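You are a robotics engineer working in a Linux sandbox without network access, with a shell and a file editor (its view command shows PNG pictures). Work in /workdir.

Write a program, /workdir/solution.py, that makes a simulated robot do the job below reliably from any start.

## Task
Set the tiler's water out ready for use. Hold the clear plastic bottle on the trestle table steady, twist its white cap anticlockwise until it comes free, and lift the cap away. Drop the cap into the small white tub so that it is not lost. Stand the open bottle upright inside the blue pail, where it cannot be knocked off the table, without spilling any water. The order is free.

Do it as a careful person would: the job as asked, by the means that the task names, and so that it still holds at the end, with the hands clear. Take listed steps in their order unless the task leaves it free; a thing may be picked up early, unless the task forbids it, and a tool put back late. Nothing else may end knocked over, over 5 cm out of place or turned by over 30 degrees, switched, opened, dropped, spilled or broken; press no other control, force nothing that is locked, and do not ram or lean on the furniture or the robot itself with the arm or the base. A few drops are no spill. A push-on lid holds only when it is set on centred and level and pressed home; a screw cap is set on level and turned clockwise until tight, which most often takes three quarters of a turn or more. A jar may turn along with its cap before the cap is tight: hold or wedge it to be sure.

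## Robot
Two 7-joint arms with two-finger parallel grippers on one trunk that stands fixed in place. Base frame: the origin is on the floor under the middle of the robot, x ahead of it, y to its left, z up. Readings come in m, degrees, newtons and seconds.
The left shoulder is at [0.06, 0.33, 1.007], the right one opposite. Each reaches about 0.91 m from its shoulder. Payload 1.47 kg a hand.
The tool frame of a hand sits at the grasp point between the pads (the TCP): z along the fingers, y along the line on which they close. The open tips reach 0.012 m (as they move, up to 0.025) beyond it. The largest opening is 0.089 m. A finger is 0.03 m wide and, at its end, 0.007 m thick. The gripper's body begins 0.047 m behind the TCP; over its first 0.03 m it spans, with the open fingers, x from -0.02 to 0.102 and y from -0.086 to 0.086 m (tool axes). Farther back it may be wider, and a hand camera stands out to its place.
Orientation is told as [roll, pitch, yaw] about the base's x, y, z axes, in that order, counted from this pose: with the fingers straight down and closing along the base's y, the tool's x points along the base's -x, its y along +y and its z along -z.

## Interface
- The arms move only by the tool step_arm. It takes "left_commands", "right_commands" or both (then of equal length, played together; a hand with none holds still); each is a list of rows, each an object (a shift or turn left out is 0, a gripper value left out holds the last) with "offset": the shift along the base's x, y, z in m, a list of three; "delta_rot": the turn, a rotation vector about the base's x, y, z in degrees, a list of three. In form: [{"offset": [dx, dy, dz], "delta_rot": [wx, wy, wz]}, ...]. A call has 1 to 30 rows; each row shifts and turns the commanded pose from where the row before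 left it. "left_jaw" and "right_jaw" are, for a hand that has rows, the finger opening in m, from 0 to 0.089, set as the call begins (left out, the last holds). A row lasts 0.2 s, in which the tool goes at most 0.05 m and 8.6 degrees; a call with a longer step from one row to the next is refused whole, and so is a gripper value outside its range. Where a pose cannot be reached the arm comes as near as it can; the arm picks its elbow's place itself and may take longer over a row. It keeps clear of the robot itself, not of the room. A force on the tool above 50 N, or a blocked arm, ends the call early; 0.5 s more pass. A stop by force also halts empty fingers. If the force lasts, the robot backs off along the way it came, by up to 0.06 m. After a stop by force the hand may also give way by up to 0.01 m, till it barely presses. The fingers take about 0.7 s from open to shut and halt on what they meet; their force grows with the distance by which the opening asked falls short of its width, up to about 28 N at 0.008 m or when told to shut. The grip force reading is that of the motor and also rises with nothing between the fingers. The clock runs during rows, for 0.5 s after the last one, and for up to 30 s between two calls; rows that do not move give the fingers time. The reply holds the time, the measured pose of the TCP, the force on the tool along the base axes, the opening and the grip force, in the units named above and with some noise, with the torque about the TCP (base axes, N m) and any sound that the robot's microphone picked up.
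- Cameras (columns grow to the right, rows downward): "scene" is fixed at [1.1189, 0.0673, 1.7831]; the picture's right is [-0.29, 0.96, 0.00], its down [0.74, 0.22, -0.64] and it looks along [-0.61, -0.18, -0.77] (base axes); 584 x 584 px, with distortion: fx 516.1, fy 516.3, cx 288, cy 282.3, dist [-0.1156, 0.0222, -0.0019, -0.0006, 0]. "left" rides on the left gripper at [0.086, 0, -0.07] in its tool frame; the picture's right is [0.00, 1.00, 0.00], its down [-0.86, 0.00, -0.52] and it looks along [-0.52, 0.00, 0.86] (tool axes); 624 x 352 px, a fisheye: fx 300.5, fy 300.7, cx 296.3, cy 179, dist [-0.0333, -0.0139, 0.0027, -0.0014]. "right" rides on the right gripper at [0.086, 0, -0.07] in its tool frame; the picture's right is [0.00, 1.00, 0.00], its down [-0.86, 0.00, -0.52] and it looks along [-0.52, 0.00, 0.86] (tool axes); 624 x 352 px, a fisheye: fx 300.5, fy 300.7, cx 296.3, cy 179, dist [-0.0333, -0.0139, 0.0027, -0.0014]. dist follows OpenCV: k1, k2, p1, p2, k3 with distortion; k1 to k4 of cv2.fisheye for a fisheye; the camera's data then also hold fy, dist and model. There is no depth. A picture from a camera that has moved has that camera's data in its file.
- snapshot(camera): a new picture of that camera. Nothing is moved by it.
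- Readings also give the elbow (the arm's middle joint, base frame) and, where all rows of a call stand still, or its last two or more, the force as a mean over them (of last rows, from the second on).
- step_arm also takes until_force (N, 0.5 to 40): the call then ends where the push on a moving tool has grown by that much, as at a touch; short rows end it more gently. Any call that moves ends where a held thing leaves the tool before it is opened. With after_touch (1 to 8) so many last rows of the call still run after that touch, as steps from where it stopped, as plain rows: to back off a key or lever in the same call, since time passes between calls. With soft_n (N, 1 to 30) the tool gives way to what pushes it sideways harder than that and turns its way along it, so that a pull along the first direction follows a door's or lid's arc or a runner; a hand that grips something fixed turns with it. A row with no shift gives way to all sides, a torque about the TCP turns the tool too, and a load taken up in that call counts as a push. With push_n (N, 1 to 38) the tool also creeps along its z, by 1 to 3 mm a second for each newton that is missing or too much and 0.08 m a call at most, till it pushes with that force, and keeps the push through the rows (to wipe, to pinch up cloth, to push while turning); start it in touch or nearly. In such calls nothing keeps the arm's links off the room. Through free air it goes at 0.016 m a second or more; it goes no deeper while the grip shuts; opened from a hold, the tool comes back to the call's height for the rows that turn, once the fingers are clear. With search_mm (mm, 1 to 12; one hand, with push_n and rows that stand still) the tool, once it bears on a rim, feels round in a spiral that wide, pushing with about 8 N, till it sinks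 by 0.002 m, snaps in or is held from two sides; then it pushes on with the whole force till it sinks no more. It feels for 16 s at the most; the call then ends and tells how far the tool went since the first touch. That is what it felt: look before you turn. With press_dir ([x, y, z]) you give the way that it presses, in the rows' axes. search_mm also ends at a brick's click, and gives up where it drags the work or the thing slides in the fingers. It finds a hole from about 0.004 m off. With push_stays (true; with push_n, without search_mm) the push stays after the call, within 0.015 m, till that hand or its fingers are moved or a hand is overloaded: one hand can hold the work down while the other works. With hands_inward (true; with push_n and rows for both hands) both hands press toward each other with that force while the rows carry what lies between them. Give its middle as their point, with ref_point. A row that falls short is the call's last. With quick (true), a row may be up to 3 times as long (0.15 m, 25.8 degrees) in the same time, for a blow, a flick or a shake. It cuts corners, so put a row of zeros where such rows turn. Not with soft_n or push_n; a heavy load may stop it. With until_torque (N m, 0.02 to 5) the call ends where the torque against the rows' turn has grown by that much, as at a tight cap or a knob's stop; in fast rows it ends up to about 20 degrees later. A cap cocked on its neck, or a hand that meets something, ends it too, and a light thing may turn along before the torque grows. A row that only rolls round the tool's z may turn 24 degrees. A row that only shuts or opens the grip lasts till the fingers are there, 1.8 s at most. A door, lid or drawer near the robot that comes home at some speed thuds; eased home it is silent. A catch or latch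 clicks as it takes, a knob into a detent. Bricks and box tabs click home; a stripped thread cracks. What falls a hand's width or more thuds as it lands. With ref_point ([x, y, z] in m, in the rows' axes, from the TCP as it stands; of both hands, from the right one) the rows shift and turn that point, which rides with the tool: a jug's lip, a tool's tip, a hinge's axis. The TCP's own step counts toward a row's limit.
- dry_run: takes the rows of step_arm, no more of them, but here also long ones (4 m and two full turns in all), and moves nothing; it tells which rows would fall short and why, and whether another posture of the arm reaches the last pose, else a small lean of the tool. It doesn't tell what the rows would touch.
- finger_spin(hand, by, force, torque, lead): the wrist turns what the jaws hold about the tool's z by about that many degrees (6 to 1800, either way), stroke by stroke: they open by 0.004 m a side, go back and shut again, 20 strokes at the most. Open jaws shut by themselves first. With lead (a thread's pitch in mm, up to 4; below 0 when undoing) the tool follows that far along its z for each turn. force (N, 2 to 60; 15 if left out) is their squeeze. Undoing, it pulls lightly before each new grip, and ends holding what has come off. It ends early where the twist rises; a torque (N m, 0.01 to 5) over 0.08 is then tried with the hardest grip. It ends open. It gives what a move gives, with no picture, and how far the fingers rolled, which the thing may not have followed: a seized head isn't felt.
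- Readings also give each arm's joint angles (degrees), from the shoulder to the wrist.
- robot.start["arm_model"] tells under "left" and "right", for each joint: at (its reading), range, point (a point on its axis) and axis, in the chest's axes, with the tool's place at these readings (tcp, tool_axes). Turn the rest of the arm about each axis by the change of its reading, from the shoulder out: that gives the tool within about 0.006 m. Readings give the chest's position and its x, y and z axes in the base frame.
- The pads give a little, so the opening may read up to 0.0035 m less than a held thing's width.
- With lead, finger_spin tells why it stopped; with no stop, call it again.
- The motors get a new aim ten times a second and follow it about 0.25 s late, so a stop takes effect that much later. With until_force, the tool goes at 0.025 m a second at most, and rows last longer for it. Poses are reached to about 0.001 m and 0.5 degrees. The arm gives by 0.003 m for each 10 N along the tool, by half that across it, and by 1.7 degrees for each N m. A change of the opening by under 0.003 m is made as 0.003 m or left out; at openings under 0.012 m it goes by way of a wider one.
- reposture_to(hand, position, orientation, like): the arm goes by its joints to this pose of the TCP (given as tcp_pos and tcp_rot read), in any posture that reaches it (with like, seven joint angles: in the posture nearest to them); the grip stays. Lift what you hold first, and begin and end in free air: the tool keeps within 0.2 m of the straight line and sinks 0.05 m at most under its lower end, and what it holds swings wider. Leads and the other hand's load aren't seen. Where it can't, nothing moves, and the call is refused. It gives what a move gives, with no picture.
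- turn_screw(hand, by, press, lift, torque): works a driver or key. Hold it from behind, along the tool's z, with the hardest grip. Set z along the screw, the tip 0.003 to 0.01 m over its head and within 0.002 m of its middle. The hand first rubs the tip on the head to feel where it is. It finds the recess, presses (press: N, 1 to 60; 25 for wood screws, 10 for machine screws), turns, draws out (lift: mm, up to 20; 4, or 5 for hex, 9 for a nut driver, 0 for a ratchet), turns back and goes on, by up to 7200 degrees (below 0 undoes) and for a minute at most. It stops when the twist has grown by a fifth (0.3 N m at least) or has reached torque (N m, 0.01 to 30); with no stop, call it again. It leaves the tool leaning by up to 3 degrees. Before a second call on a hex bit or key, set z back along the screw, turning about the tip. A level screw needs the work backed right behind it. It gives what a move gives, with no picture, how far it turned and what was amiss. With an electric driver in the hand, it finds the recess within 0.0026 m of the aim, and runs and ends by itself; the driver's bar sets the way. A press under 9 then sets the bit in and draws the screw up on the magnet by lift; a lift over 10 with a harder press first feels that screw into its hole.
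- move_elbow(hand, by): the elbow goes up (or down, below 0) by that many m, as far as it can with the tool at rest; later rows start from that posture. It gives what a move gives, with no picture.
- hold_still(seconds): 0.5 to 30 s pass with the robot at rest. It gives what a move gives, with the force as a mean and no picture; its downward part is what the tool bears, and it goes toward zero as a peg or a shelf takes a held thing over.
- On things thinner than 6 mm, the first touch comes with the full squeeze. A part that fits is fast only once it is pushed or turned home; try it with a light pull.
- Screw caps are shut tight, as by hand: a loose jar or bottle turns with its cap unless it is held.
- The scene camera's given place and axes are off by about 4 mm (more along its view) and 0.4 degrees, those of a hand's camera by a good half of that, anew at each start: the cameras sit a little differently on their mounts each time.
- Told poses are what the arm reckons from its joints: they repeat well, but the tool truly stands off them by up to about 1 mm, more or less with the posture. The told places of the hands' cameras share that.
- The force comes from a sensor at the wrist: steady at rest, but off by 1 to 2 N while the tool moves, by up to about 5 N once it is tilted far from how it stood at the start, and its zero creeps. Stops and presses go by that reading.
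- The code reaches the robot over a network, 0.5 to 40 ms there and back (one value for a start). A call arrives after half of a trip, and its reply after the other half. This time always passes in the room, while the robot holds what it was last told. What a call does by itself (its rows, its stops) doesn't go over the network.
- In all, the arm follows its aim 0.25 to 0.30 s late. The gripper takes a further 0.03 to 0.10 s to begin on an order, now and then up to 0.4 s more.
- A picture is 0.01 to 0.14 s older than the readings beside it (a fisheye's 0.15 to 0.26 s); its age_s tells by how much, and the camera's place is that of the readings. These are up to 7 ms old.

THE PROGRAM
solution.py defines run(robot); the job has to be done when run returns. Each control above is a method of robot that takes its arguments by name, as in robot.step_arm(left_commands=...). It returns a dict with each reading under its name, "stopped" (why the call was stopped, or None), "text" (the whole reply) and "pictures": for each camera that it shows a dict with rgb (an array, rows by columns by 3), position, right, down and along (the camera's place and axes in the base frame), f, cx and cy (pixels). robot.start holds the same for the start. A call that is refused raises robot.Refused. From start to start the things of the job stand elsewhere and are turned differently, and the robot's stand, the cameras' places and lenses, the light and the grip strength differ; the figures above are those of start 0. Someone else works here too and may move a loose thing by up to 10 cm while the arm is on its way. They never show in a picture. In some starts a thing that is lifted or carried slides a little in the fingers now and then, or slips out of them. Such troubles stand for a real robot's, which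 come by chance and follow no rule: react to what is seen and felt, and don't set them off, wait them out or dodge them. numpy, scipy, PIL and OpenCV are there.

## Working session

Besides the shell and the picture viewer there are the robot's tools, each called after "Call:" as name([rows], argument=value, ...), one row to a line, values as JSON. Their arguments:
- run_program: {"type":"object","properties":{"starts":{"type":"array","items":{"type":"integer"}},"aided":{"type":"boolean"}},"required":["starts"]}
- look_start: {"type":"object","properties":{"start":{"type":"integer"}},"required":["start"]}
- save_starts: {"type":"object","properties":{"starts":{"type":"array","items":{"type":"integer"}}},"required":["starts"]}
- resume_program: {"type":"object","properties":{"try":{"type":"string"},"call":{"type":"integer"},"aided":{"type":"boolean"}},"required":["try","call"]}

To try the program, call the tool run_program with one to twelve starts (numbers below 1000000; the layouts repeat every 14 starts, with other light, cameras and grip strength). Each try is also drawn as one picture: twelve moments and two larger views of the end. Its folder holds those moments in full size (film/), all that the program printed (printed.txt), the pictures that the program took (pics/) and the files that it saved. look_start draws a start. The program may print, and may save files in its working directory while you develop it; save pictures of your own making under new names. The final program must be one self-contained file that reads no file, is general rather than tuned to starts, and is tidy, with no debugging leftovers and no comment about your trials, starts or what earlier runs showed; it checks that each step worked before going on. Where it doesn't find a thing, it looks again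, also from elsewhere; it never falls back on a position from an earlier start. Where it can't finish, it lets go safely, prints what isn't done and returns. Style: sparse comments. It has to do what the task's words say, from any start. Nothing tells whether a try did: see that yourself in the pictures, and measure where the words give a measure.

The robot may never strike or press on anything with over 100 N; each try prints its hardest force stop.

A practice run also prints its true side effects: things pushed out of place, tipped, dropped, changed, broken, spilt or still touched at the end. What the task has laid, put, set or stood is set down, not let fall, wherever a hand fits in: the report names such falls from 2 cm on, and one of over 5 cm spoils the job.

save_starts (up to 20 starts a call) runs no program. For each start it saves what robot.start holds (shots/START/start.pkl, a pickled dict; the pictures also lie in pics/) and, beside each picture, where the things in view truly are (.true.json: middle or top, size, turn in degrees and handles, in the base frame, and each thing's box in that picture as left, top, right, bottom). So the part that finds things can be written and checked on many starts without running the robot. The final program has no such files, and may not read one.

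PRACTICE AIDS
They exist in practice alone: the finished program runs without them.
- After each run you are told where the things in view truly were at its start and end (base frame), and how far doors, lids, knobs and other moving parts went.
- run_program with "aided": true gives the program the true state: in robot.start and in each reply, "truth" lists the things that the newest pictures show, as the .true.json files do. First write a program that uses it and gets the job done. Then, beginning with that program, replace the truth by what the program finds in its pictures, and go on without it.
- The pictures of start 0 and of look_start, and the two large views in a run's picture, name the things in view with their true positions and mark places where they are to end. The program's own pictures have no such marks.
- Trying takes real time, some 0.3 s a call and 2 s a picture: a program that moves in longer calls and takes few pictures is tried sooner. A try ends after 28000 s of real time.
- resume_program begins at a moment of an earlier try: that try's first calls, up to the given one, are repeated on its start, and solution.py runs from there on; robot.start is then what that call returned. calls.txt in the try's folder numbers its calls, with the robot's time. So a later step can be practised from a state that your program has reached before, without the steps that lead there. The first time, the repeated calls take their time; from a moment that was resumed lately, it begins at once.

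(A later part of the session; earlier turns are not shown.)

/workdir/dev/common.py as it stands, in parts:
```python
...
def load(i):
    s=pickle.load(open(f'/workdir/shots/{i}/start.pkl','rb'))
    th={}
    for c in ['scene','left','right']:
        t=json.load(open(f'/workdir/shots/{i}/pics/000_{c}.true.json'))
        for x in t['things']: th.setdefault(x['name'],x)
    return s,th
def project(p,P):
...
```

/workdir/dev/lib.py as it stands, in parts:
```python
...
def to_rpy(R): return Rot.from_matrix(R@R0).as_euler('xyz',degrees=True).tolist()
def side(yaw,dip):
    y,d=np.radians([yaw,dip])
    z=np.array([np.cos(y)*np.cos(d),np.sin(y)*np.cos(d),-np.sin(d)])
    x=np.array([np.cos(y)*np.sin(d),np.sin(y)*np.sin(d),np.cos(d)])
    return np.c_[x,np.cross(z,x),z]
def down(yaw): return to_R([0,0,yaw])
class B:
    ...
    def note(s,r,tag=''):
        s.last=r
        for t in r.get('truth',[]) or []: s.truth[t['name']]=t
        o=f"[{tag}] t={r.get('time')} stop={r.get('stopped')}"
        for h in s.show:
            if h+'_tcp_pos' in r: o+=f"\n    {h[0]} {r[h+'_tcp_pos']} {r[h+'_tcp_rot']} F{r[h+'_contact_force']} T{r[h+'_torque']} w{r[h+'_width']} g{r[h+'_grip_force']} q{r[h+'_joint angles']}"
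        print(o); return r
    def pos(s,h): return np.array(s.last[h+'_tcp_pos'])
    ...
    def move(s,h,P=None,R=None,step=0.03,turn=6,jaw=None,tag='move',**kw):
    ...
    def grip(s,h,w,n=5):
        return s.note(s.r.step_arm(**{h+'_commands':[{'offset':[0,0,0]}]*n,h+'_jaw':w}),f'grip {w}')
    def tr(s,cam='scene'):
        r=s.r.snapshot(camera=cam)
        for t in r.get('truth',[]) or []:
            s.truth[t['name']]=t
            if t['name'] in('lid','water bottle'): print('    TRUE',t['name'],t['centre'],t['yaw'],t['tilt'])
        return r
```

```bash
cd /workdir; d=$(ls -d runs/* | tail -1); cut -c1-125 $d/printed.txt
```

```text
[start] t=0.0 stop=None
    l [0.355, 0.1651, 1.1891] [0.0, 0.0, 0.0] F[0.0, 0.0, 0.0] T[0.0, 0.0, 0.0] w0.0888 g0.1 q[72.8, -26.9, -29.0, 101.3, -13
    r [0.3594, -0.1567, 1.2623] [0.1, 0.0, -0.1] F[0.0, 0.0, 0.0] T[0.0, 0.0, 0.0] w0.0888 g0.0 q[62.5, -14.9, -23.9, 80.1, -
[rep] t=3.5 stop=None
    l [0.4869, 0.0551, 1.0794] [-0.1, 74.9, 147.2] F[-0.3, 0.4, -0.1] T[-0.04, -0.01, -0.02] w0.0888 g0.0 q[33.2, -12.5, -0.2
[move] t=4.9 stop=None
    l [0.5382, 0.0237, 1.0013] [0.3, 80.1, 147.5] F[-0.1, 0.0, -0.2] T[-0.02, -0.02, -0.01] w0.0888 g0.0 q[32.7, 16.8, -0.2, 
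[move] t=6.6 stop=None
    l [0.6034, -0.0195, 0.9999] [0.2, 80.0, 147.4] F[0.0, 0.1, -0.1] T[-0.03, -0.02, 0.0] w0.0888 g0.0 q[32.6, 26.2, 0.1, 129
[grip 0.0] t=9.1 stop=None
    l [0.6035, -0.0194, 0.9999] [-0.5, 80.1, 146.7] F[-0.2, 0.4, 0.0] T[-0.01, -0.1, -0.03] w0.0504 g27.8 q[32.6, 26.3, 0.1, 
    TRUE water bottle [0.605, -0.02, 0.882] -153.0 0
    TRUE lid [0.605, -0.02, 1.035] -153.0 0
[grip 0.089] t=11.3 stop=None
    l [0.6035, -0.0194, 0.9999] [-0.5, 80.1, 146.7] F[-0.1, 0.3, 0.1] T[-0.01, 0.01, -0.02] w0.0888 g0.0 q[32.6, 26.3, 0.1, 1
[move] t=12.2 stop=None
    l [0.6031, -0.0188, 0.9796] [-0.5, 80.1, 146.7] F[-0.4, 0.0, 0.1] T[0.0, -0.01, 0.05] w0.0888 g0.1 q[32.5, 29.5, 0.2, 128
[grip 0.0] t=14.8 stop=None
    l [0.6028, -0.0187, 0.9795] [-0.6, 79.9, 147.0] F[-0.5, -0.1, 0.3] T[-0.02, -0.08, 0.01] w0.0655 g27.9 q[32.8, 29.4, 0.2,
    TRUE water bottle [0.605, -0.02, 0.882] -153.0 0
    TRUE lid [0.605, -0.02, 1.035] -153.0 0
[grip 0.089] t=16.7 stop=None
    l [0.6028, -0.0187, 0.9795] [-0.6, 79.9, 147.0] F[-0.1, -0.1, 0.2] T[0.02, 0.02, 0.03] w0.0888 g0.0 q[32.8, 29.4, 0.2, 12
[move] t=17.6 stop=None
    l [0.6038, -0.0183, 0.9602] [-0.5, 79.9, 146.6] F[0.0, 0.2, 0.2] T[0.0, 0.01, -0.01] w0.0888 g0.0 q[32.2, 32.6, 0.2, 127.
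[grip 0.0] t=20.0 stop=None
    l [0.6031, -0.0185, 0.9609] [-0.8, 80.1, 146.2] F[-1.2, 0.7, 2.8] T[0.02, 0.02, -0.01] w0.0713 g24.6 q[32.3, 32.5, 0.2, 1
    TRUE water bottle [0.606, -0.02, 0.882] -153.0 0
    TRUE lid [0.607, -0.021, 1.035] -153.0 0
[grip 0.089] t=21.9 stop=None
    l [0.604, -0.0181, 0.96] [1.3, 79.8, 148.4] F[0.0, 0.2, 0.1] T[0.01, 0.02, 0.0] w0.0888 g0.1 q[32.1, 32.5, 0.3, 127.9, -0
[move] t=22.9 stop=None
    l [0.603, -0.0196, 0.9454] [-0.9, 80.1, 146.1] F[0.0, 0.1, 0.1] T[0.0, 0.01, 0.01] w0.0888 g0.0 q[32.4, 35.3, 0.3, 127.1,
[grip 0.0] t=25.2 stop=None
    l [0.6031, -0.0193, 0.946] [-1.2, 80.3, 146.3] F[-0.2, 1.1, 2.7] T[0.06, -0.18, 0.03] w0.078 g24.5 q[32.7, 35.3, 0.3, 127
    TRUE water bottle [0.606, -0.021, 0.882] -153.0 1
    TRUE lid [0.607, -0.022, 1.035] -153.0 1
[grip 0.089] t=27.2 stop=None
    l [0.6033, -0.0191, 0.9451] [-1.2, 80.3, 146.3] F[-0.1, 0.1, 0.2] T[0.01, 0.03, 0.01] w0.0888 g0.1 q[32.7, 35.5, 0.3, 127
[move] t=28.3 stop=None
    l [0.6033, -0.0189, 0.9347] [1.1, 80.1, 148.2] F[0.1, 0.1, 0.3] T[0.02, 0.04, 0.0] w0.0888 g0.0 q[32.1, 37.1, 0.5, 126.6,
[move] t=29.4 stop=None
    l [0.6034, -0.0191, 0.9253] [-0.9, 79.7, 146.6] F[0.0, 0.3, 0.0] T[-0.01, 0.0, -0.01] w0.0888 g0.1 q[32.6, 38.4, 0.4, 126
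[move] t=30.6 stop=None
    l [0.6037, -0.0187, 0.9154] [1.0, 80.0, 148.0] F[0.1, -0.2, 0.3] T[-0.01, 0.01, 0.0] w0.0888 g0.1 q[32.0, 40.4, 0.5, 125.
    TRUE water bottle [0.605, -0.02, 0.881] -153.0 0
    TRUE lid [0.605, -0.02, 1.035] -153.0 0
[grip 0.084] t=32.9 stop=None
    l [0.6032, -0.0189, 0.915] [0.7, 80.0, 147.7] F[-1.0, 0.1, 0.3] T[0.02, 0.0, -0.01] w0.0852 g3.8 q[32.1, 40.4, 0.5, 125.3
    TRUE water bottle [0.605, -0.02, 0.882] -153.0 0
    TRUE lid [0.605, -0.02, 1.035] -153.0 0
[grip 0.07] t=35.3 stop=None
    l [0.6025, -0.0184, 0.9157] [0.7, 80.3, 147.7] F[-1.4, 0.8, 2.8] T[0.0, 0.01, -0.01] w0.0775 g24.7 q[32.1, 40.5, 0.5, 125
    TRUE water bottle [0.606, -0.021, 0.882] -153.0 0
    TRUE lid [0.606, -0.021, 1.035] -153.0 0
[move] t=37.0 stop=None
    l [0.6034, -0.0186, 0.9344] [0.7, 80.1, 147.8] F[0.1, 0.2, -6.6] T[0.0, 0.01, -0.02] w0.0775 g24.3 q[32.0, 37.1, 0.6, 126
    TRUE water bottle [0.607, -0.021, 0.9] -153.0 0
    TRUE lid [0.608, -0.021, 1.054] -153.0 0
[] t=39.5 stop=None
    l [0.6034, -0.0187, 0.9346] [0.7, 80.1, 147.7] F[0.1, 0.2, -6.6] T[0.0, 0.01, -0.01] w0.0775 g24.5 q[32.0, 37.1, 0.6, 126
[move] t=41.0 stop=None
    l [0.604, -0.0189, 0.9159] [0.7, 80.2, 147.8] F[-0.3, 0.2, -4.6] T[0.03, 0.04, 0.03] w0.0775 g24.6 q[31.9, 40.5, 0.6, 125
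    TRUE water bottle [0.607, -0.021, 0.882] -153.0 0
    TRUE lid [0.608, -0.021, 1.035] -153.0 0
[grip 0.089] t=43.0 stop=None
    l [0.6029, -0.0193, 0.9148] [0.7, 80.2, 147.7] F[0.0, 0.1, 0.2] T[0.02, 0.02, 0.02] w0.0888 g0.1 q[32.0, 40.7, 0.7, 125.2
[move] t=46.9 stop=None
    l [0.5352, 0.0232, 0.9151] [0.7, 80.2, 147.8] F[0.0, 0.0, 0.1] T[0.01, 0.01, 0.03] w0.0888 g0.0 q[31.8, 34.6, 1.0, 141.6,
    TRUE water bottle [0.606, -0.021, 0.881] -153.0 0
    TRUE lid [0.606, -0.021, 1.035] -153.0 0
```

```bash
cd /workdir; cat > dev/e3.py <<'E'
def run(robot):
    b=B(robot); b.show=['left']
    c=np.array(b.truth['lid']['centre'])
    yaw=np.degrees(np.arctan2(c[1]-0.33,c[0]-0.06)); u=np.array([np.cos(np.radians(yaw)),np.sin(np.radians(yaw)),0])
    P=c-0.14*u; P[2]=1.08
    r=b.note(robot.reposture_to(hand='left',position=P.tolist(),orientation=to_rpy(side(yaw,15)),like=[-yaw,0,0,150,0,-40,0]),'rep')
    P=c-0.08*u; P[2]=0.99
    b.move('left',P,side(yaw,8))
    P=c-0.002*u; P[2]=0.985
    b.move('left',P,side(yaw,8),step=0.015)
    P[2]=0.91
    b.move('left',P,side(yaw,8),step=0.008)
    b.grip('left',0.07,4); b.tr('left')
    b.move('left',b.pos('left')+[0,0,0.01],step=0.005)
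    b.move('left',b.pos('left')+[-0.03,-0.06,0],step=0.015)
    b.move('left',b.pos('left')+[0,0,-0.015],step=0.003,until_force=7); b.tr()
    c=np.array(b.truth['lid']['centre'])
    b.show=['right','left']
    ry=np.degrees(np.arctan2(c[1]+0.33,c[0]-0.06))
    r=b.note(robot.reposture_to(hand='right',position=(c+[0,0,0.06]).tolist(),orientation=to_rpy(down(ry-90)),like=[ry,30,0,50,0,100,-90]),'rep')
    b.tr('right')
    b.move('right',c+[0,0,0.010],step=0.01,jaw=0.055)
    b.tr('right'); b.tr('left'); b.tr()
    r=b.note(robot.finger_spin(hand='right',by=-900,force=25,torque=1.0,lead=-3),'spin'); print(r['text'], r.keys())
    b.tr('right'); b.tr('left'); b.tr()
    b.move('right',b.pos('right')+[0,0,0.03],step=0.005,until_force=8)
    b.tr('right'); b.tr('left'); b.tr()
E
cat dev/lib.py dev/e3.py > solution.py
```

```text
(no output)
```

Call:
run_program(starts=[0], aided=true)

```text
start 0: the program ran to its end; ended at 55 s after 24 calls; force stops 0; side effects: bottle a is still touched; bottle a/cap is still touched; picture: runs/004_start0/film.png
truly, at the start (base frame, m): water bottle middle [0.605, -0.02, 0.881], turned -153.0 degrees; lid middle [0.605, -0.02, 1.035], turned -153.0 degrees; batch tub middle [0.609, -0.457, 0.763], turned 143.0 degrees; mixing pail middle [0.599, 0.252, 0.79], turned -90.0 degrees
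truly, at the end (base frame, m): water bottle middle [0.578, -0.081, 0.882], turned -153.0 degrees; lid middle [0.58, -0.081, 1.076], turned -82.0 degrees; batch tub middle [0.609, -0.457, 0.763], turned 143.0 degrees; mixing pail middle [0.599, 0.252, 0.79], turned -90.0 degrees; breaker lever middle [0.953, 0.046, 0.81], turned to -0.0 degrees (shut 0.0, open 9.0)
truly, parts that move: breaker lever turns from 0 (shut) to 9 (open) degrees: -0 at the start, -0 to -0 on the way, -0 at the end
.0 0
    TRUE lid [0.578, -0.081, 1.035] -153.0 0
[spin] t=52.8 stop=it has come off its thread and is still held
    r [0.5798, -0.0818, 1.0556] [-0.1, 0.3, 5.6] F[0.1, -0.1, 0.1] T[0.01, 0.01, 0.0] w0.0324 g27.5 q[6.2, 22.3, 25.9, 75.3, -9.5, 84.8, -154.3]
    l [0.5737, -0.0787, 0.9116] [-0.2, 81.6, 147.2] F[0.0, 0.0, -6.3] T[0.02, 0.04, 0.02] w0.0761 g16.7 q[39.0, 43.8, 4.6, 121.1, 11.0, -67.2, -6.1]
time: 52.8
left_tcp_pos: [0.5737, -0.0787, 0.9116]
left_tcp_rot: [-0.2, 81.6, 147.2]
left_contact_force: [0.0, 0.0, -6.3]
left_torque: [0.02, 0.04, 0.02]
left_width: 0.0761
left_grip_force: 16.7
left_joint angles: [39.0, 43.8, 4.6, 121.1, 11.0, -67.2, -6.1]
left_elbow: [0.2438, 0.1749, 1.182]
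right_tcp_pos: [0.5798, -0.0818, 1.0556]
right_tcp_rot: [-0.1, 0.3, 5.6]
right_contact_force: [0.1, -0.1, 0.1]
right_torque: [0.01, 0.01, 0.0]
right_width: 0.0324
right_grip_force: 27.5
right_joint angles: [6.2, 22.3, 25.9, 75.3, -9.5, 84.8, -154.3]
right_elbow: [0.2119, -0.2909, 1.26]
chest position: [0.0001, -0.0001, 1.007]
chest axes: [[1.0, 0.0, -0.0001], [0.0, 1.0, 0.0], [0.0001, 0.0, 1.0]]
fingers rolled: -430.0
strokes: 3
stopped: it has come off its thread and is still held dict_keys(['stopped', 'text', 'time', 'left_tcp_pos', 'left_tcp_rot', 'left_contact_force', 'left_torque', 'left_width', 'left_grip_force', 'left_joint angles', 'left_elbow', 'right_tcp_pos', 'right_tcp_rot', 'right_contact_force', 'right_torque', 'right_width', 'right_grip_force', 'right_joint angles', 'right_elbow', 'chest position', 'chest axes', 'fingers rolled', 'strokes', 'truth', 'pictures'])
    TRUE water bottle [0.578, -0.081, 0.882] -153.0 1
    TRUE lid [0.579, -0.081, 1.046] -82.0 0
    TRUE water bottle [0.578, -0.081, 0.882] -153.0 1
    TRUE lid [0.579, -0.081, 1.046] -82.0 0
    TRUE water bottle [0.578, -0.081, 0.882] -153.0 1
    TRUE lid [0.579, -0.081, 1.046] -82.0 0
[move] t=54.8 stop=None
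    r [0.5802, -0.0814, 1.0857] [-0.1, 0.3, 5.6] F[-0.1, 0.0, 0.0] T[-0.01, -0.02, 0.01] w0.0324 g27.7 q[7.4, 23.8, 25.9, 68.3, -10.1, 90.4, -154.3]
    l [0.5737, -0.0787, 0.9116] [-0.2, 81.6, 147.2] F[-0.1, 0.1, -6.4] T[0.02, 0.03, 0.02] w0.0761 g16.9 q[39.0, 43.7, 4.6, 121.1, 11.0, -67.2, -6.1]
    TRUE water bottle [0.578, -0.081, 0.882] -153.0 1
    TRUE lid [0.58, -0.081, 1.076] -82.0 0
    TRUE water bottle [0.578, -0.081, 0.882] -153.0 1
    TRUE lid [0.58, -0.081, 1.076] -82.0 0
    TRUE water bottle [0.578, -0.081, 0.882] -153.0 1
    TRUE lid [0.58, -0.081, 1.076] -82.0 0
```

```bash
cd /workdir; d=$(ls -d runs/* | tail -1); echo $d; cut -c1-175 $d/printed.txt | head -42
```

```text
runs/004_start0
[start] t=0.0 stop=None
    l [0.355, 0.1651, 1.1891] [0.0, 0.0, 0.0] F[0.0, 0.0, 0.0] T[0.0, 0.0, 0.0] w0.0888 g0.1 q[72.8, -26.9, -29.0, 101.3, -13.0, 102.3, -136.4]
    r [0.3594, -0.1567, 1.2623] [0.1, 0.0, -0.1] F[0.0, 0.0, 0.0] T[0.0, 0.0, 0.0] w0.0888 g0.0 q[62.5, -14.9, -23.9, 80.1, -6.4, 113.3, -143.1]
[rep] t=3.5 stop=None
    l [0.487, 0.0555, 1.08] [0.2, 75.0, 147.5] F[-0.1, 0.6, 0.0] T[-0.03, 0.0, -0.06] w0.0888 g0.0 q[31.9, -12.5, 0.7, 157.0, -0.2, -39.6, 0.3]
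[move] t=4.8 stop=None
    l [0.5379, 0.0228, 0.99] [-0.1, 82.1, 147.0] F[0.1, -0.2, -0.2] T[-0.01, -0.02, 0.0] w0.0888 g0.0 q[31.5, 21.0, 1.2, 144.8, -0.2, -67.9, -0.4]
[move] t=6.6 stop=None
    l [0.6033, -0.0189, 0.9847] [-0.3, 82.0, 146.9] F[0.0, 0.3, -0.1] T[-0.02, 0.0, -0.03] w0.0888 g0.1 q[31.5, 30.2, 1.4, 128.2, -0.1, -60.5, -0.7]
[move] t=9.3 stop=None
    l [0.6035, -0.0187, 0.9099] [-0.2, 82.0, 147.4] F[-0.4, 0.0, 0.3] T[0.02, 0.02, 0.05] w0.0888 g0.1 q[31.7, 43.1, 1.5, 124.0, 0.7, -69.0, -1.2]
[grip 0.07] t=10.8 stop=None
    l [0.6031, -0.019, 0.911] [-0.1, 82.3, 147.6] F[-0.8, 0.4, 2.6] T[-0.08, -0.09, 0.0] w0.0785 g23.1 q[31.7, 43.1, 1.5, 124.0, 0.6, -69.3, -1.2]
    TRUE water bottle [0.607, -0.021, 0.882] -153.0 1
    TRUE lid [0.608, -0.022, 1.035] -153.0 1
[move] t=12.5 stop=None
    l [0.6037, -0.0182, 0.9198] [-0.1, 81.8, 147.6] F[0.1, 0.0, -6.5] T[0.01, 0.02, -0.01] w0.0775 g26.2 q[31.6, 41.1, 1.5, 124.9, 0.6, -67.7, -1.2]
[move] t=14.0 stop=None
    l [0.5733, -0.0786, 0.9198] [0.0, 81.8, 147.7] F[0.2, 0.0, -6.5] T[-0.01, 0.0, 0.0] w0.0775 g26.7 q[39.2, 42.5, 4.6, 121.7, 11.6, -66.8, -6.3]
[move] t=15.9 stop=stopped in row 6 (left hand): the force on the tool changed by as much as was asked; the commanded pose now lies on the row's line, as far along as the tool
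    l [0.574, -0.0791, 0.9111] [-0.2, 81.9, 147.4] F[0.0, 0.1, -3.5] T[-0.01, -0.03, 0.02] w0.0775 g25.8 q[39.2, 44.1, 4.6, 120.8, 11.3, -67.6, -6.2]
    TRUE water bottle [0.578, -0.081, 0.882] -153.0 0
    TRUE lid [0.579, -0.082, 1.035] -153.0 0
[rep] t=17.9 stop=None
    r [0.5791, -0.0823, 1.0946] [0.0, 0.3, -64.6] F[0.1, -0.2, 0.4] T[0.03, 0.0, 0.01] w0.0888 g0.0 q[16.8, 22.1, 12.1, 67.5, -4.3, 90.8, -87.5]
    l [0.5735, -0.0781, 0.9109] [-0.3, 81.8, 147.4] F[-0.2, 0.4, -4.2] T[0.01, 0.01, 0.01] w0.0775 g26.1 q[39.1, 43.9, 4.6, 121.1, 11.3, -67.6, -6.1]
    TRUE water bottle [0.577, -0.08, 0.882] -153.0 1
    TRUE lid [0.578, -0.081, 1.035] -153.0 1
[move] t=19.4 stop=None
    r [0.579, -0.0823, 1.0454] [0.0, 0.0, -64.6] F[0.1, 0.0, 0.4] T[0.01, 0.01, 0.01] w0.0547 g0.1 q[16.1, 20.3, 12.2, 78.3, -4.2, 81.9, -87.3]
    l [0.5734, -0.0781, 0.9109] [-0.4, 81.8, 147.3] F[-0.7, 0.7, -4.1] T[0.07, 0.05, 0.02] w0.0775 g26.7 q[39.2, 44.0, 4.6, 121.1, 11.3, -67.6, -6.2]
    TRUE water bottle [0.577, -0.08, 0.882] -153.0 0
    TRUE lid [0.578, -0.081, 1.035] -153.0 0
    TRUE water bottle [0.577, -0.08, 0.882] -153.0 0
    TRUE lid [0.578, -0.081, 1.035] -153.0 0
    TRUE water bottle [0.577, -0.08, 0.882] -153.0 0
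    TRUE lid [0.578, -0.081, 1.035] -153.0 0
[spin] t=52.8 stop=it has come off its thread and is still held
    r [0.5798, -0.0818, 1.0556] [-0.1, 0.3, 5.6] F[0.1, -0.1, 0.1] T[0.01, 0.01, 0.0] w0.0324 g27.5 q[6.2, 22.3, 25.9, 75.3, -9.5, 84.8, -154.3]
    l [0.5737, -0.0787, 0.9116] [-0.2, 81.6, 147.2] F[0.0, 0.0, -6.3] T[0.02, 0.04, 0.02] w0.0761 g16.7 q[39.0, 43.8, 4.6, 121.1, 11.0, -67.2, -6.1]
time: 52.8
left_tcp_pos: [0.5737, -0.0787, 0.9116]
```

```bash
cd /workdir; cat > dev/mos.py <<'E'
import sys,cv2,glob,numpy as np
out,cols=sys.argv[1],int(sys.argv[2]); fs=sys.argv[3:]
ims=[cv2.imread(f) for f in fs]
H=max(i.shape[0] for i in ims);W=max(i.shape[1] for i in ims)
o=[]
for f,i in zip(fs,ims):
    c=np.zeros((H,W,3),np.uint8);c[:i.shape[0],:i.shape[1]]=i;cv2.putText(c,f.split('/')[-1] if 'start' not in f else f.split('/')[-3][-12:]+'/'+f.split('/')[-1],(5,15),0,0.5,(0,255,255),1);o.append(c)
while len(o)%cols:o.append(o[0]*0)
cv2.imwrite(out,np.vstack([np.hstack(o[i:i+cols]) for i in range(0,len(o),cols)]))
E
d=runs/004_start0; ls $d/pics/*.png; python3 dev/mos.py pics/a.png 3 $(ls $d/pics/*left.png $d/pics/*right.png | grep -v 000); python3 dev/mos.py pics/b.png 2 $(ls $d/pics/*scene.png | tail -2)
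```

```text
runs/004_start0/pics/000_left.png
runs/004_start0/pics/000_right.png
runs/004_start0/pics/000_scene.png
runs/004_start0/pics/007_left.png
runs/004_start0/pics/012_scene.png
runs/004_start0/pics/014_right.png
runs/004_start0/pics/016_right.png
runs/004_start0/pics/017_left.png
runs/004_start0/pics/018_scene.png
runs/004_start0/pics/021_right.png
runs/004_start0/pics/022_left.png
runs/004_start0/pics/023_scene.png
runs/004_start0/pics/025_right.png
runs/004_start0/pics/026_left.png
runs/004_start0/pics/027_scene.png
```

View /workdir/pics/a.png

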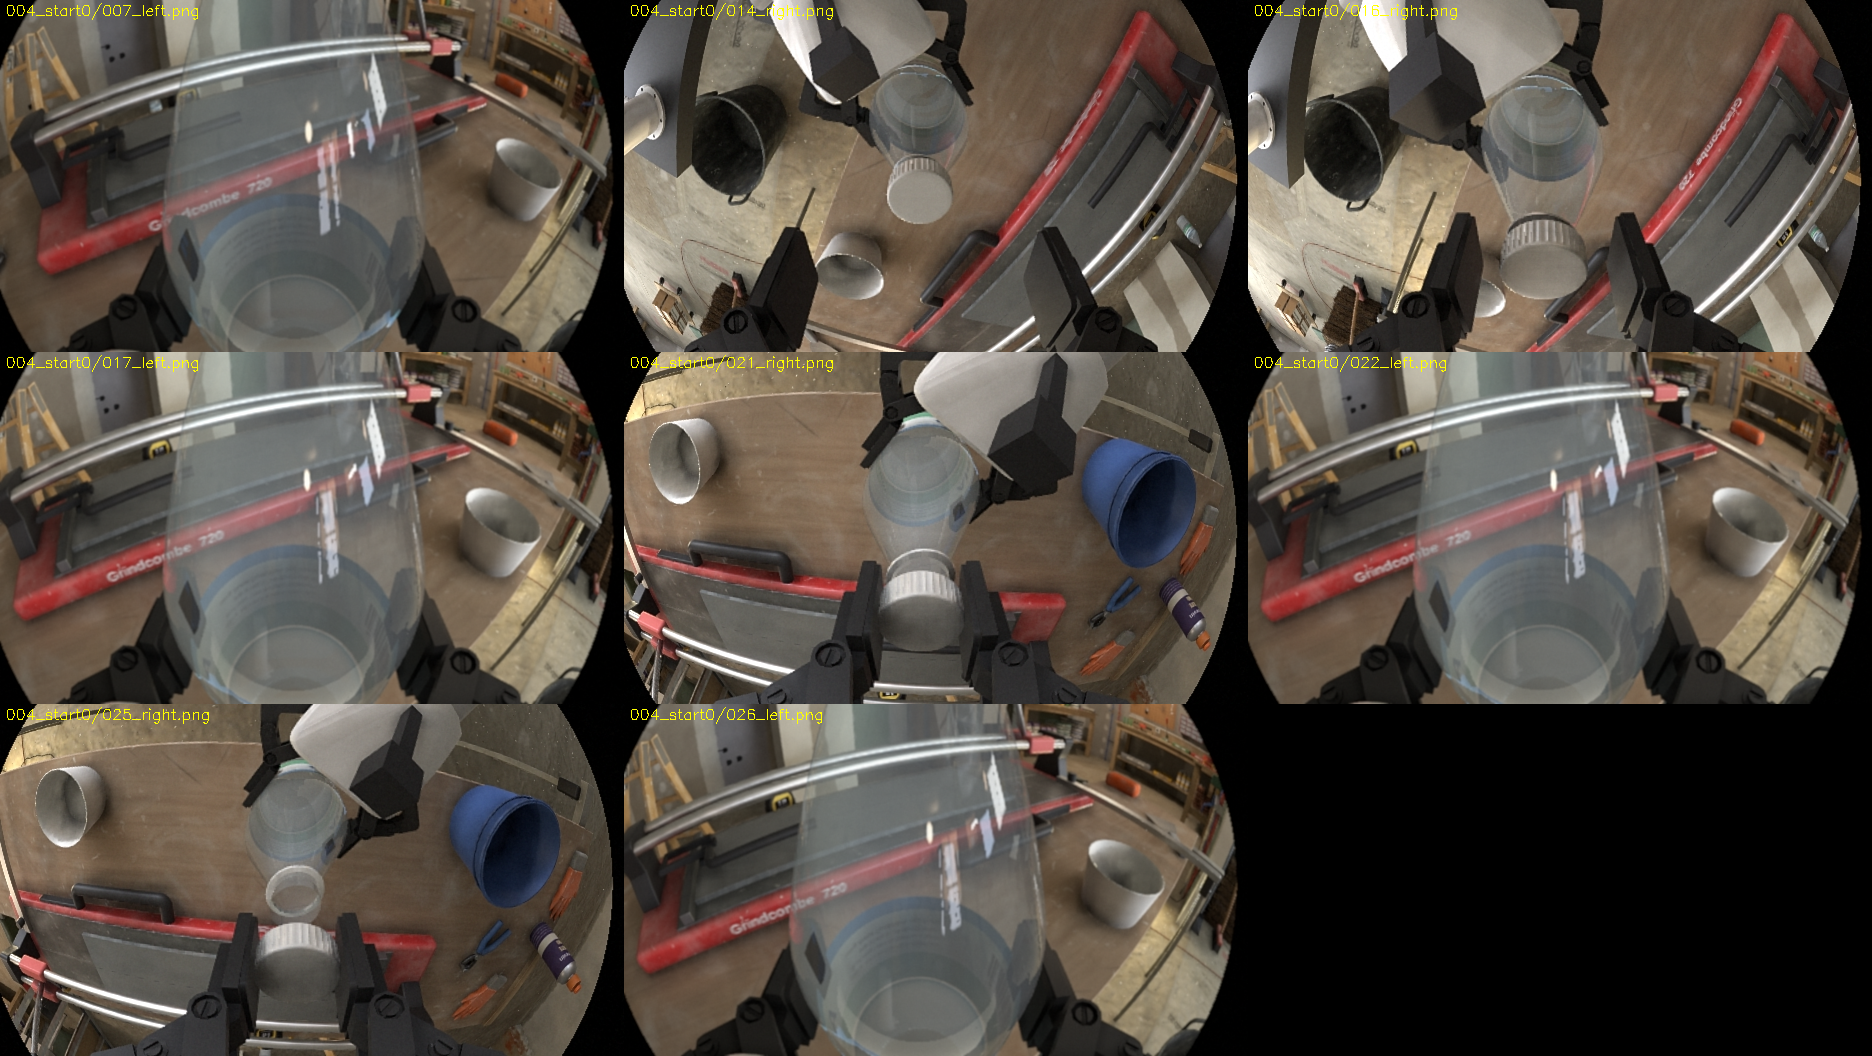

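View /workdir/pics/b.png

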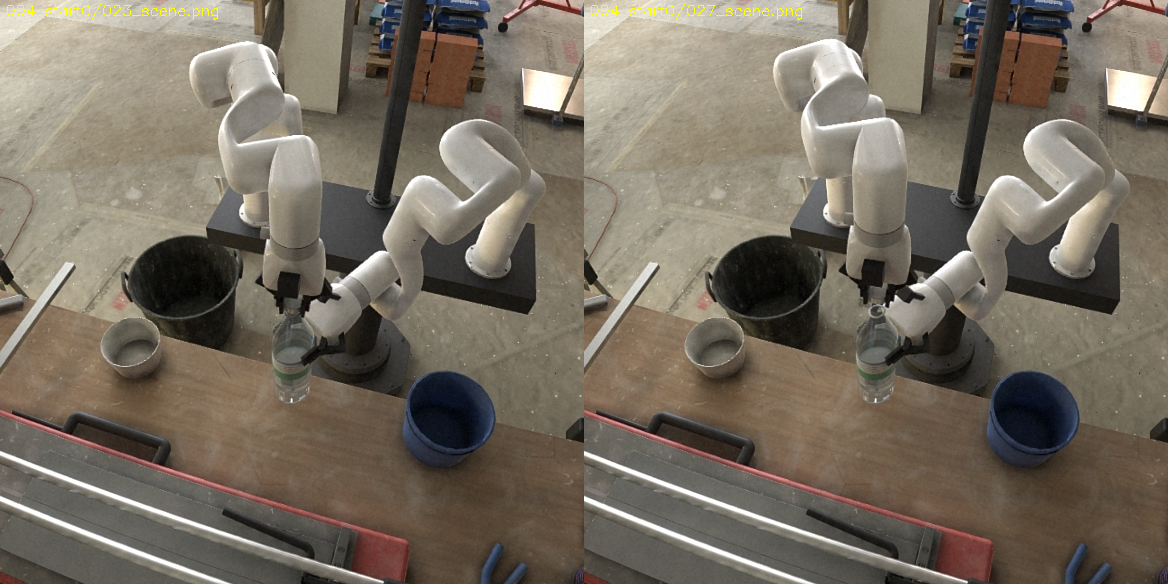

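```bash
cd /workdir/dev; python3 -c "
from common import *; from kin import *
np.set_printoptions(precision=1,suppress=True,linewidth=200)
s,th=load(0); m=s['arm_model']['right']
for z in [1.05,1.08,1.10,1.13,0.77,0.9]:
  for d in [0.56,0.58,0.60,0.62,0.63,0.64,0.65,0.66,0.70]:
    q,e=ik(m,np.array([0.06+d,-0.33,z]),np.diag([-1.,1,-1]),np.array([0,30,0,60,0,90,-170.]))
    print(f'{z},{d}: q4={q[3]:.0f} e={e:.3f}',end=' | ')
  print()
o=[]
for i in range(14):
    s,th=load(i); p=s['pictures']['right']
    xs=np.arange(0.9,0.4,-0.002); ys=np.arange(0.45,-0.6,-0.002)
    P=np.stack(np.broadcast_arrays(xs[:,None],ys[None,:],0.725),-1)
    uv=project(p,P).astype(np.float32); im=cv2.remap(p['rgb'],uv[...,0],uv[...,1],cv2.INTER_LINEAR)
    px=lambda x,y:(int((0.45-y)/0.002),int((0.9-x)/0.002))
    cv2.circle(im,px(0.06,-0.33),int(0.62/0.002),(255,255,0),1)
    for n,r in [('water bottle',0.044),('batch tub',0.067),('mixing pail',0.085)]:
        cv2.circle(im,px(*th[n]['centre'][:2]),int(r/0.002),(255,0,255),1)
    cv2.putText(im,str(i),(5,20),0,0.7,(0,255,255),2)
    o.append(im)
o.append(o[0]*0)
cv2.imwrite('../pics/b.png',np.vstack([np.hstack(o[k:k+3]) for k in range(0,15,3)])[:,:,::-1])
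"
```

```text
1.05,0.56: q4=82 e=0.000 | 1.05,0.58: q4=76 e=0.000 | 1.05,0.6: q4=68 e=0.000 | 1.05,0.62: q4=59 e=0.000 | 1.05,0.63: q4=54 e=0.000 | 1.05,0.64: q4=47 e=0.000 | 1.05,0.65: q4=38 e=0.000 | 1.05,0.66: q4=23 e=0.012 | 1.05,0.7: q4=23 e=0.143 | 
1.08,0.56: q4=76 e=0.000 | 1.08,0.58: q4=69 e=0.000 | 1.08,0.6: q4=61 e=0.000 | 1.08,0.62: q4=50 e=0.000 | 1.08,0.63: q4=42 e=0.000 | 1.08,0.64: q4=26 e=0.000 | 1.08,0.65: q4=23 e=0.031 | 1.08,0.66: q4=23 e=0.063 | 1.08,0.7: q4=23 e=0.191 | 
1.1,0.56: q4=72 e=0.000 | 1.1,0.58: q4=64 e=0.000 | 1.1,0.6: q4=54 e=0.000 | 1.1,0.62: q4=40 e=0.000 | 1.1,0.63: q4=23 e=0.005 | 1.1,0.64: q4=23 e=0.037 | 1.1,0.65: q4=23 e=0.068 | 1.1,0.66: q4=23 e=0.099 | 1.1,0.7: q4=23 e=0.225 | 
1.13,0.56: q4=63 e=0.000 | 1.13,0.58: q4=54 e=0.000 | 1.13,0.6: q4=40 e=0.000 | 1.13,0.62: q4=23 e=0.035 | 1.13,0.63: q4=23 e=0.065 | 1.13,0.64: q4=23 e=0.096 | 1.13,0.65: q4=23 e=0.126 | 1.13,0.66: q4=23 e=0.157 | 1.13,0.7: q4=23 e=0.280 | 
0.77,0.56: q4=107 e=0.000 | 0.77,0.58: q4=101 e=0.000 | 0.77,0.6: q4=95 e=0.000 | 0.77,0.62: q4=89 e=0.000 | 0.77,0.63: q4=86 e=0.000 | 0.77,0.64: q4=82 e=0.000 | 0.77,0.65: q4=79 e=0.000 | 0.77,0.66: q4=75 e=0.000 | 0.77,0.7: q4=55 e=0.000 | 
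0.9,0.56: q4=101 e=0.000 | 0.9,0.58: q4=96 e=0.000 | 0.9,0.6: q4=90 e=0.000 | 0.9,0.62: q4=83 e=0.000 | 0.9,0.63: q4=80 e=0.000 | 0.9,0.64: q4=76 e=0.000 | 0.9,0.65: q4=72 e=0.000 | 0.9,0.66: q4=67 e=0.000 | 0.9,0.7: q4=42 e=0.000 | 
```

View /workdir/pics/b.png

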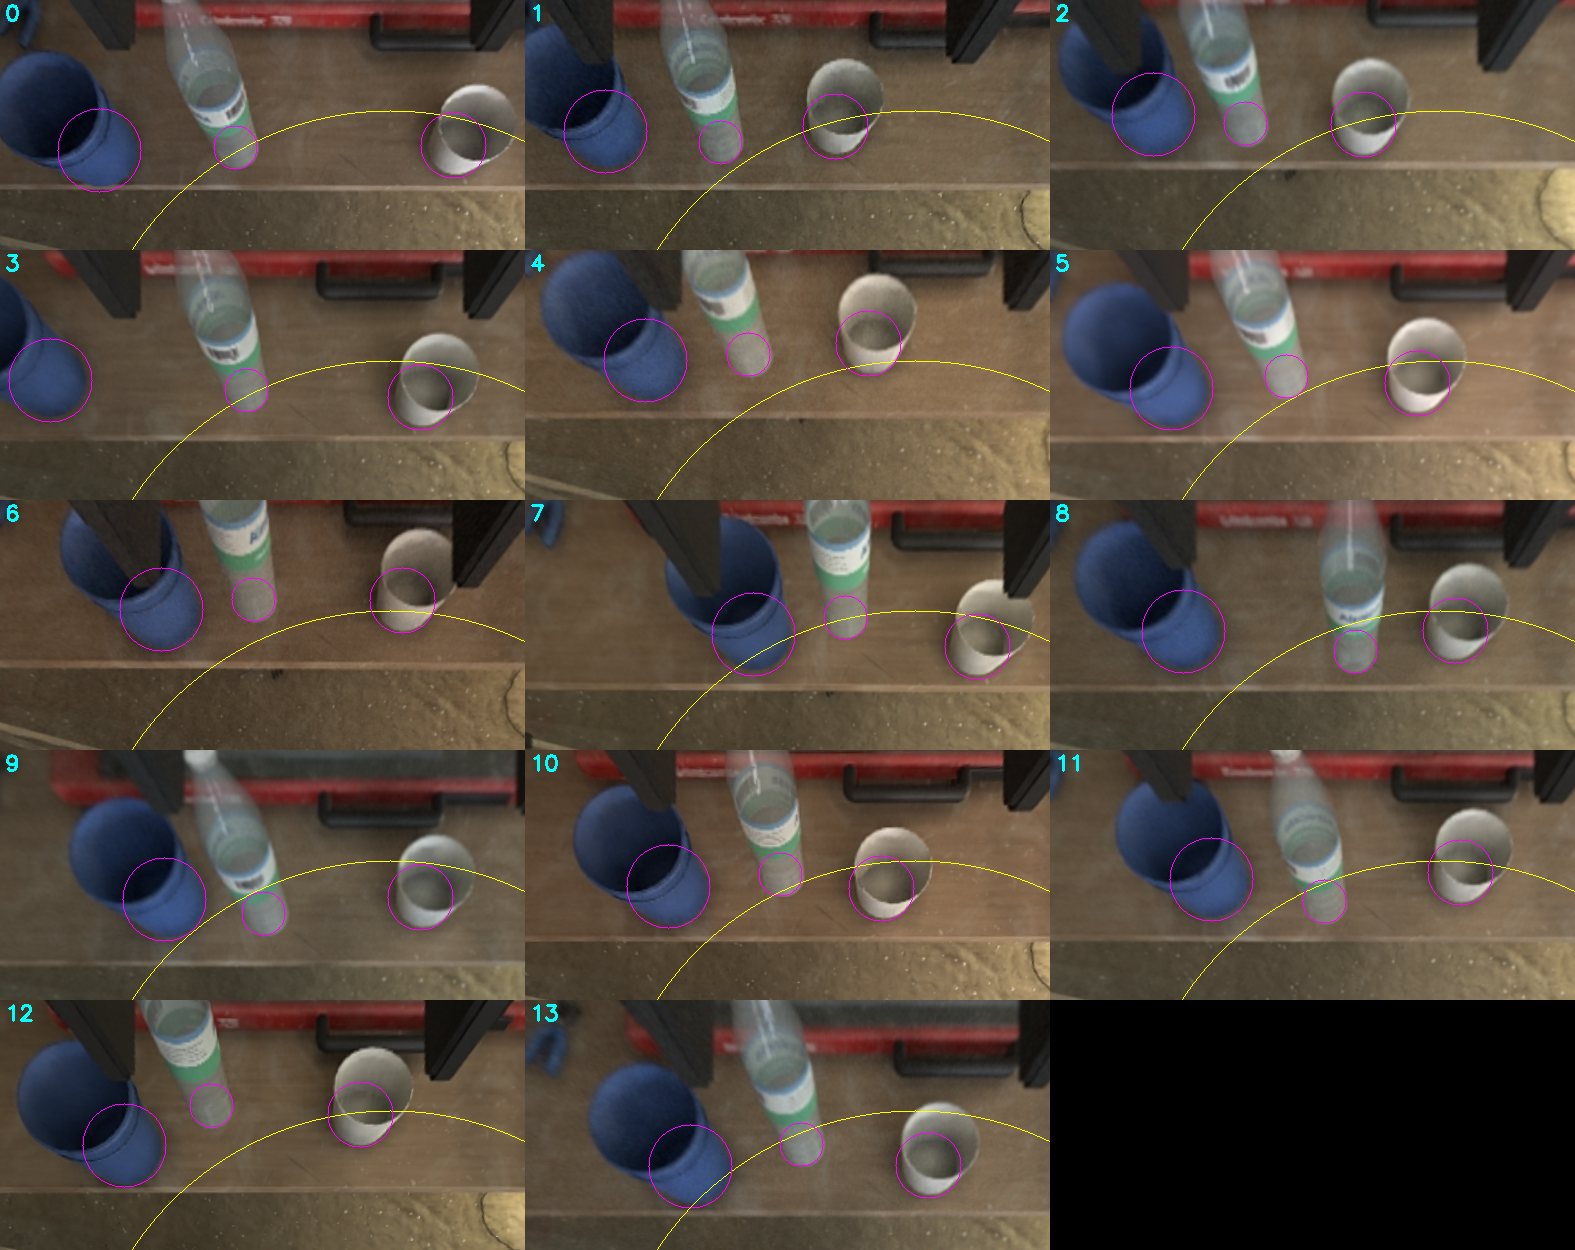

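```bash
cd /workdir; cat > dev/e4.py <<'E'
def run(robot):
    b=B(robot); b.show=['left']
    c=np.array(b.truth['lid']['centre'])
    yaw=np.degrees(np.arctan2(c[1]-0.33,c[0]-0.06)); u=np.array([np.cos(np.radians(yaw)),np.sin(np.radians(yaw)),0]); v=np.array([-u[1],u[0],0])
    P=c-0.14*u; P[2]=1.08
    r=b.note(robot.reposture_to(hand='left',position=P.tolist(),orientation=to_rpy(side(yaw,15)),like=[-yaw,0,0,150,0,-40,0]),'rep')
    P=c-0.08*u; P[2]=0.99
    b.move('left',P,side(yaw,8))
    for e,f in [(0.002,0),(-0.003,0),(0.005,0),(-0.007,0),(0,0.004),(0,0.008),(0,-0.008)]:
        print('=========',e,f)
        c=np.array(b.truth['lid']['centre'])
        P=c+(f-0.002)*u+e*v; P[2]=0.985
        b.move('left',P,side(yaw,8),step=0.015)
        P[2]=0.91
        b.move('left',P,side(yaw,8),step=0.008,until_force=8); b.tr('left')
        b.grip('left',0.07,4); b.tr('left')
        b.grip('left',0.089,4)
        P[2]=0.985
        b.move('left',P,side(yaw,8),step=0.008); b.tr('left')
E
cat dev/lib.py dev/e4.py > solution.py
```

```text
(no output)
```

Call:
run_program(starts=[3], aided=true)

```text
start 3: the program ran to its end; ended at 71 s after 58 calls; force stops 0; side effects: none; picture: runs/005_start3/film.png
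truly, at the start (base frame, m): water bottle middle [0.619, -0.043, 0.881], turned 149.0 degrees; lid middle [0.619, -0.043, 1.035], turned 149.0 degrees; batch tub middle [0.606, -0.391, 0.763], turned 56.0 degrees; mixing pail middle [0.64, 0.35, 0.79], turned -24.0 degrees
truly, at the end (base frame, m): water bottle middle [0.618, -0.044, 0.881], turned 151.0 degrees; lid middle [0.618, -0.044, 1.035], turned 151.0 degrees; batch tub middle [0.606, -0.391, 0.763], turned 56.0 degrees; mixing pail middle [0.64, 0.35, 0.79], turned -24.0 degrees; breaker lever middle [0.953, 0.146, 0.81], turned to -0.0 degrees (shut 0.0, open 9.0); marked tile middle [0.99, -0.107, 0.775], turned -90.0 degrees
truly, parts that move: breaker lever turns from 0 (shut) to 9 (open) degrees: -0 at the start, -0 to -0 on the way, -0 at the end
08
[move] t=53.0 stop=None
    l [0.6224, -0.0469, 0.9852] [-0.3, 81.9, 146.0] F[0.4, 0.3, -0.3] T[0.05, 0.03, -0.15] w0.0884 g0.1 q[32.4, 33.7, 1.9, 121.1, 0.4, -56.8, -1.3]
[move] t=55.6 stop=stopped in row 7 (left hand): the force on the tool changed by as much as was asked; the commanded pose now lies on the row's line, as far along as the tool got
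    l [0.6232, -0.0466, 0.9488] [-0.2, 81.8, 146.1] F[-0.8, 1.1, 0.0] T[0.04, 0.0, -0.16] w0.0884 g0.4 q[32.2, 39.4, 2.0, 119.5, 0.2, -60.7, -1.4]
    TRUE water bottle [0.618, -0.043, 0.881] 150.0 0
    TRUE lid [0.618, -0.043, 1.035] 150.0 0
[grip 0.07] t=57.2 stop=None
    l [0.6227, -0.0465, 0.9499] [0.0, 82.0, 146.3] F[-1.2, 0.9, 2.0] T[0.01, 0.0, -0.17] w0.0784 g23.7 q[32.2, 39.3, 2.0, 119.6, 0.2, -60.8, -1.4]
    TRUE water bottle [0.62, -0.044, 0.882] 150.0 0
    TRUE lid [0.621, -0.044, 1.035] 150.0 0
[grip 0.089] t=58.8 stop=None
    l [0.6234, -0.0463, 0.9487] [0.0, 81.9, 146.2] F[-0.5, 0.6, 0.5] T[0.09, 0.08, -0.11] w0.0888 g0.5 q[32.1, 39.5, 2.0, 119.4, 0.1, -60.8, -1.3]
[move] t=60.4 stop=None
    l [0.6225, -0.0467, 0.9853] [-0.2, 82.1, 146.6] F[-0.1, 0.2, -0.3] T[0.06, 0.01, -0.1] w0.0888 g0.0 q[32.4, 33.8, 2.2, 121.1, 1.4, -57.0, -1.9]
    TRUE water bottle [0.618, -0.043, 0.881] 150.0 0
    TRUE lid [0.618, -0.043, 1.035] 150.0 0
========= 0 -0.008
[move] t=61.4 stop=None
    l [0.6102, -0.0372, 0.9857] [-0.1, 82.1, 146.2] F[-0.1, 0.1, -0.6] T[0.03, -0.02, -0.09] w0.0888 g0.0 q[31.8, 32.0, 2.3, 124.6, 0.2, -58.7, -1.3]
[move] t=64.9 stop=None
    l [0.6093, -0.0376, 0.9094] [0.0, 82.1, 146.2] F[0.0, 0.3, -0.1] T[0.06, 0.04, -0.11] w0.0888 g0.0 q[31.9, 44.6, 2.4, 120.5, 0.0, -67.2, -1.7]
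    TRUE water bottle [0.618, -0.043, 0.881] 150.0 0
    TRUE lid [0.618, -0.043, 1.035] 150.0 0
[grip 0.07] t=66.5 stop=None
    l [0.6085, -0.0373, 0.9101] [-0.2, 82.5, 146.0] F[-0.6, 0.3, 2.0] T[-0.06, -0.17, -0.15] w0.0788 g23.4 q[31.9, 44.7, 2.3, 120.6, 0.0, -67.7, -1.7]
    TRUE water bottle [0.619, -0.044, 0.882] 151.0 0
    TRUE lid [0.621, -0.044, 1.035] 151.0 0
[grip 0.089] t=68.1 stop=None
    l [0.6086, -0.0371, 0.9092] [-0.7, 82.0, 145.5] F[0.0, 0.4, -0.3] T[0.04, 0.01, -0.13] w0.0884 g0.0 q[31.9, 44.4, 2.3, 120.8, 0.0, -67.1, -1.7]
[move] t=70.7 stop=None
    l [0.6102, -0.0368, 0.985] [2.8, 82.0, 149.0] F[0.1, 0.6, -0.2] T[0.06, 0.03, -0.16] w0.0884 g0.1 q[31.2, 31.9, 2.9, 124.8, 0.0, -58.7, -1.2]
    TRUE water bottle [0.618, -0.044, 0.881] 151.0 0
    TRUE lid [0.618, -0.044, 1.035] 151.0 0
```

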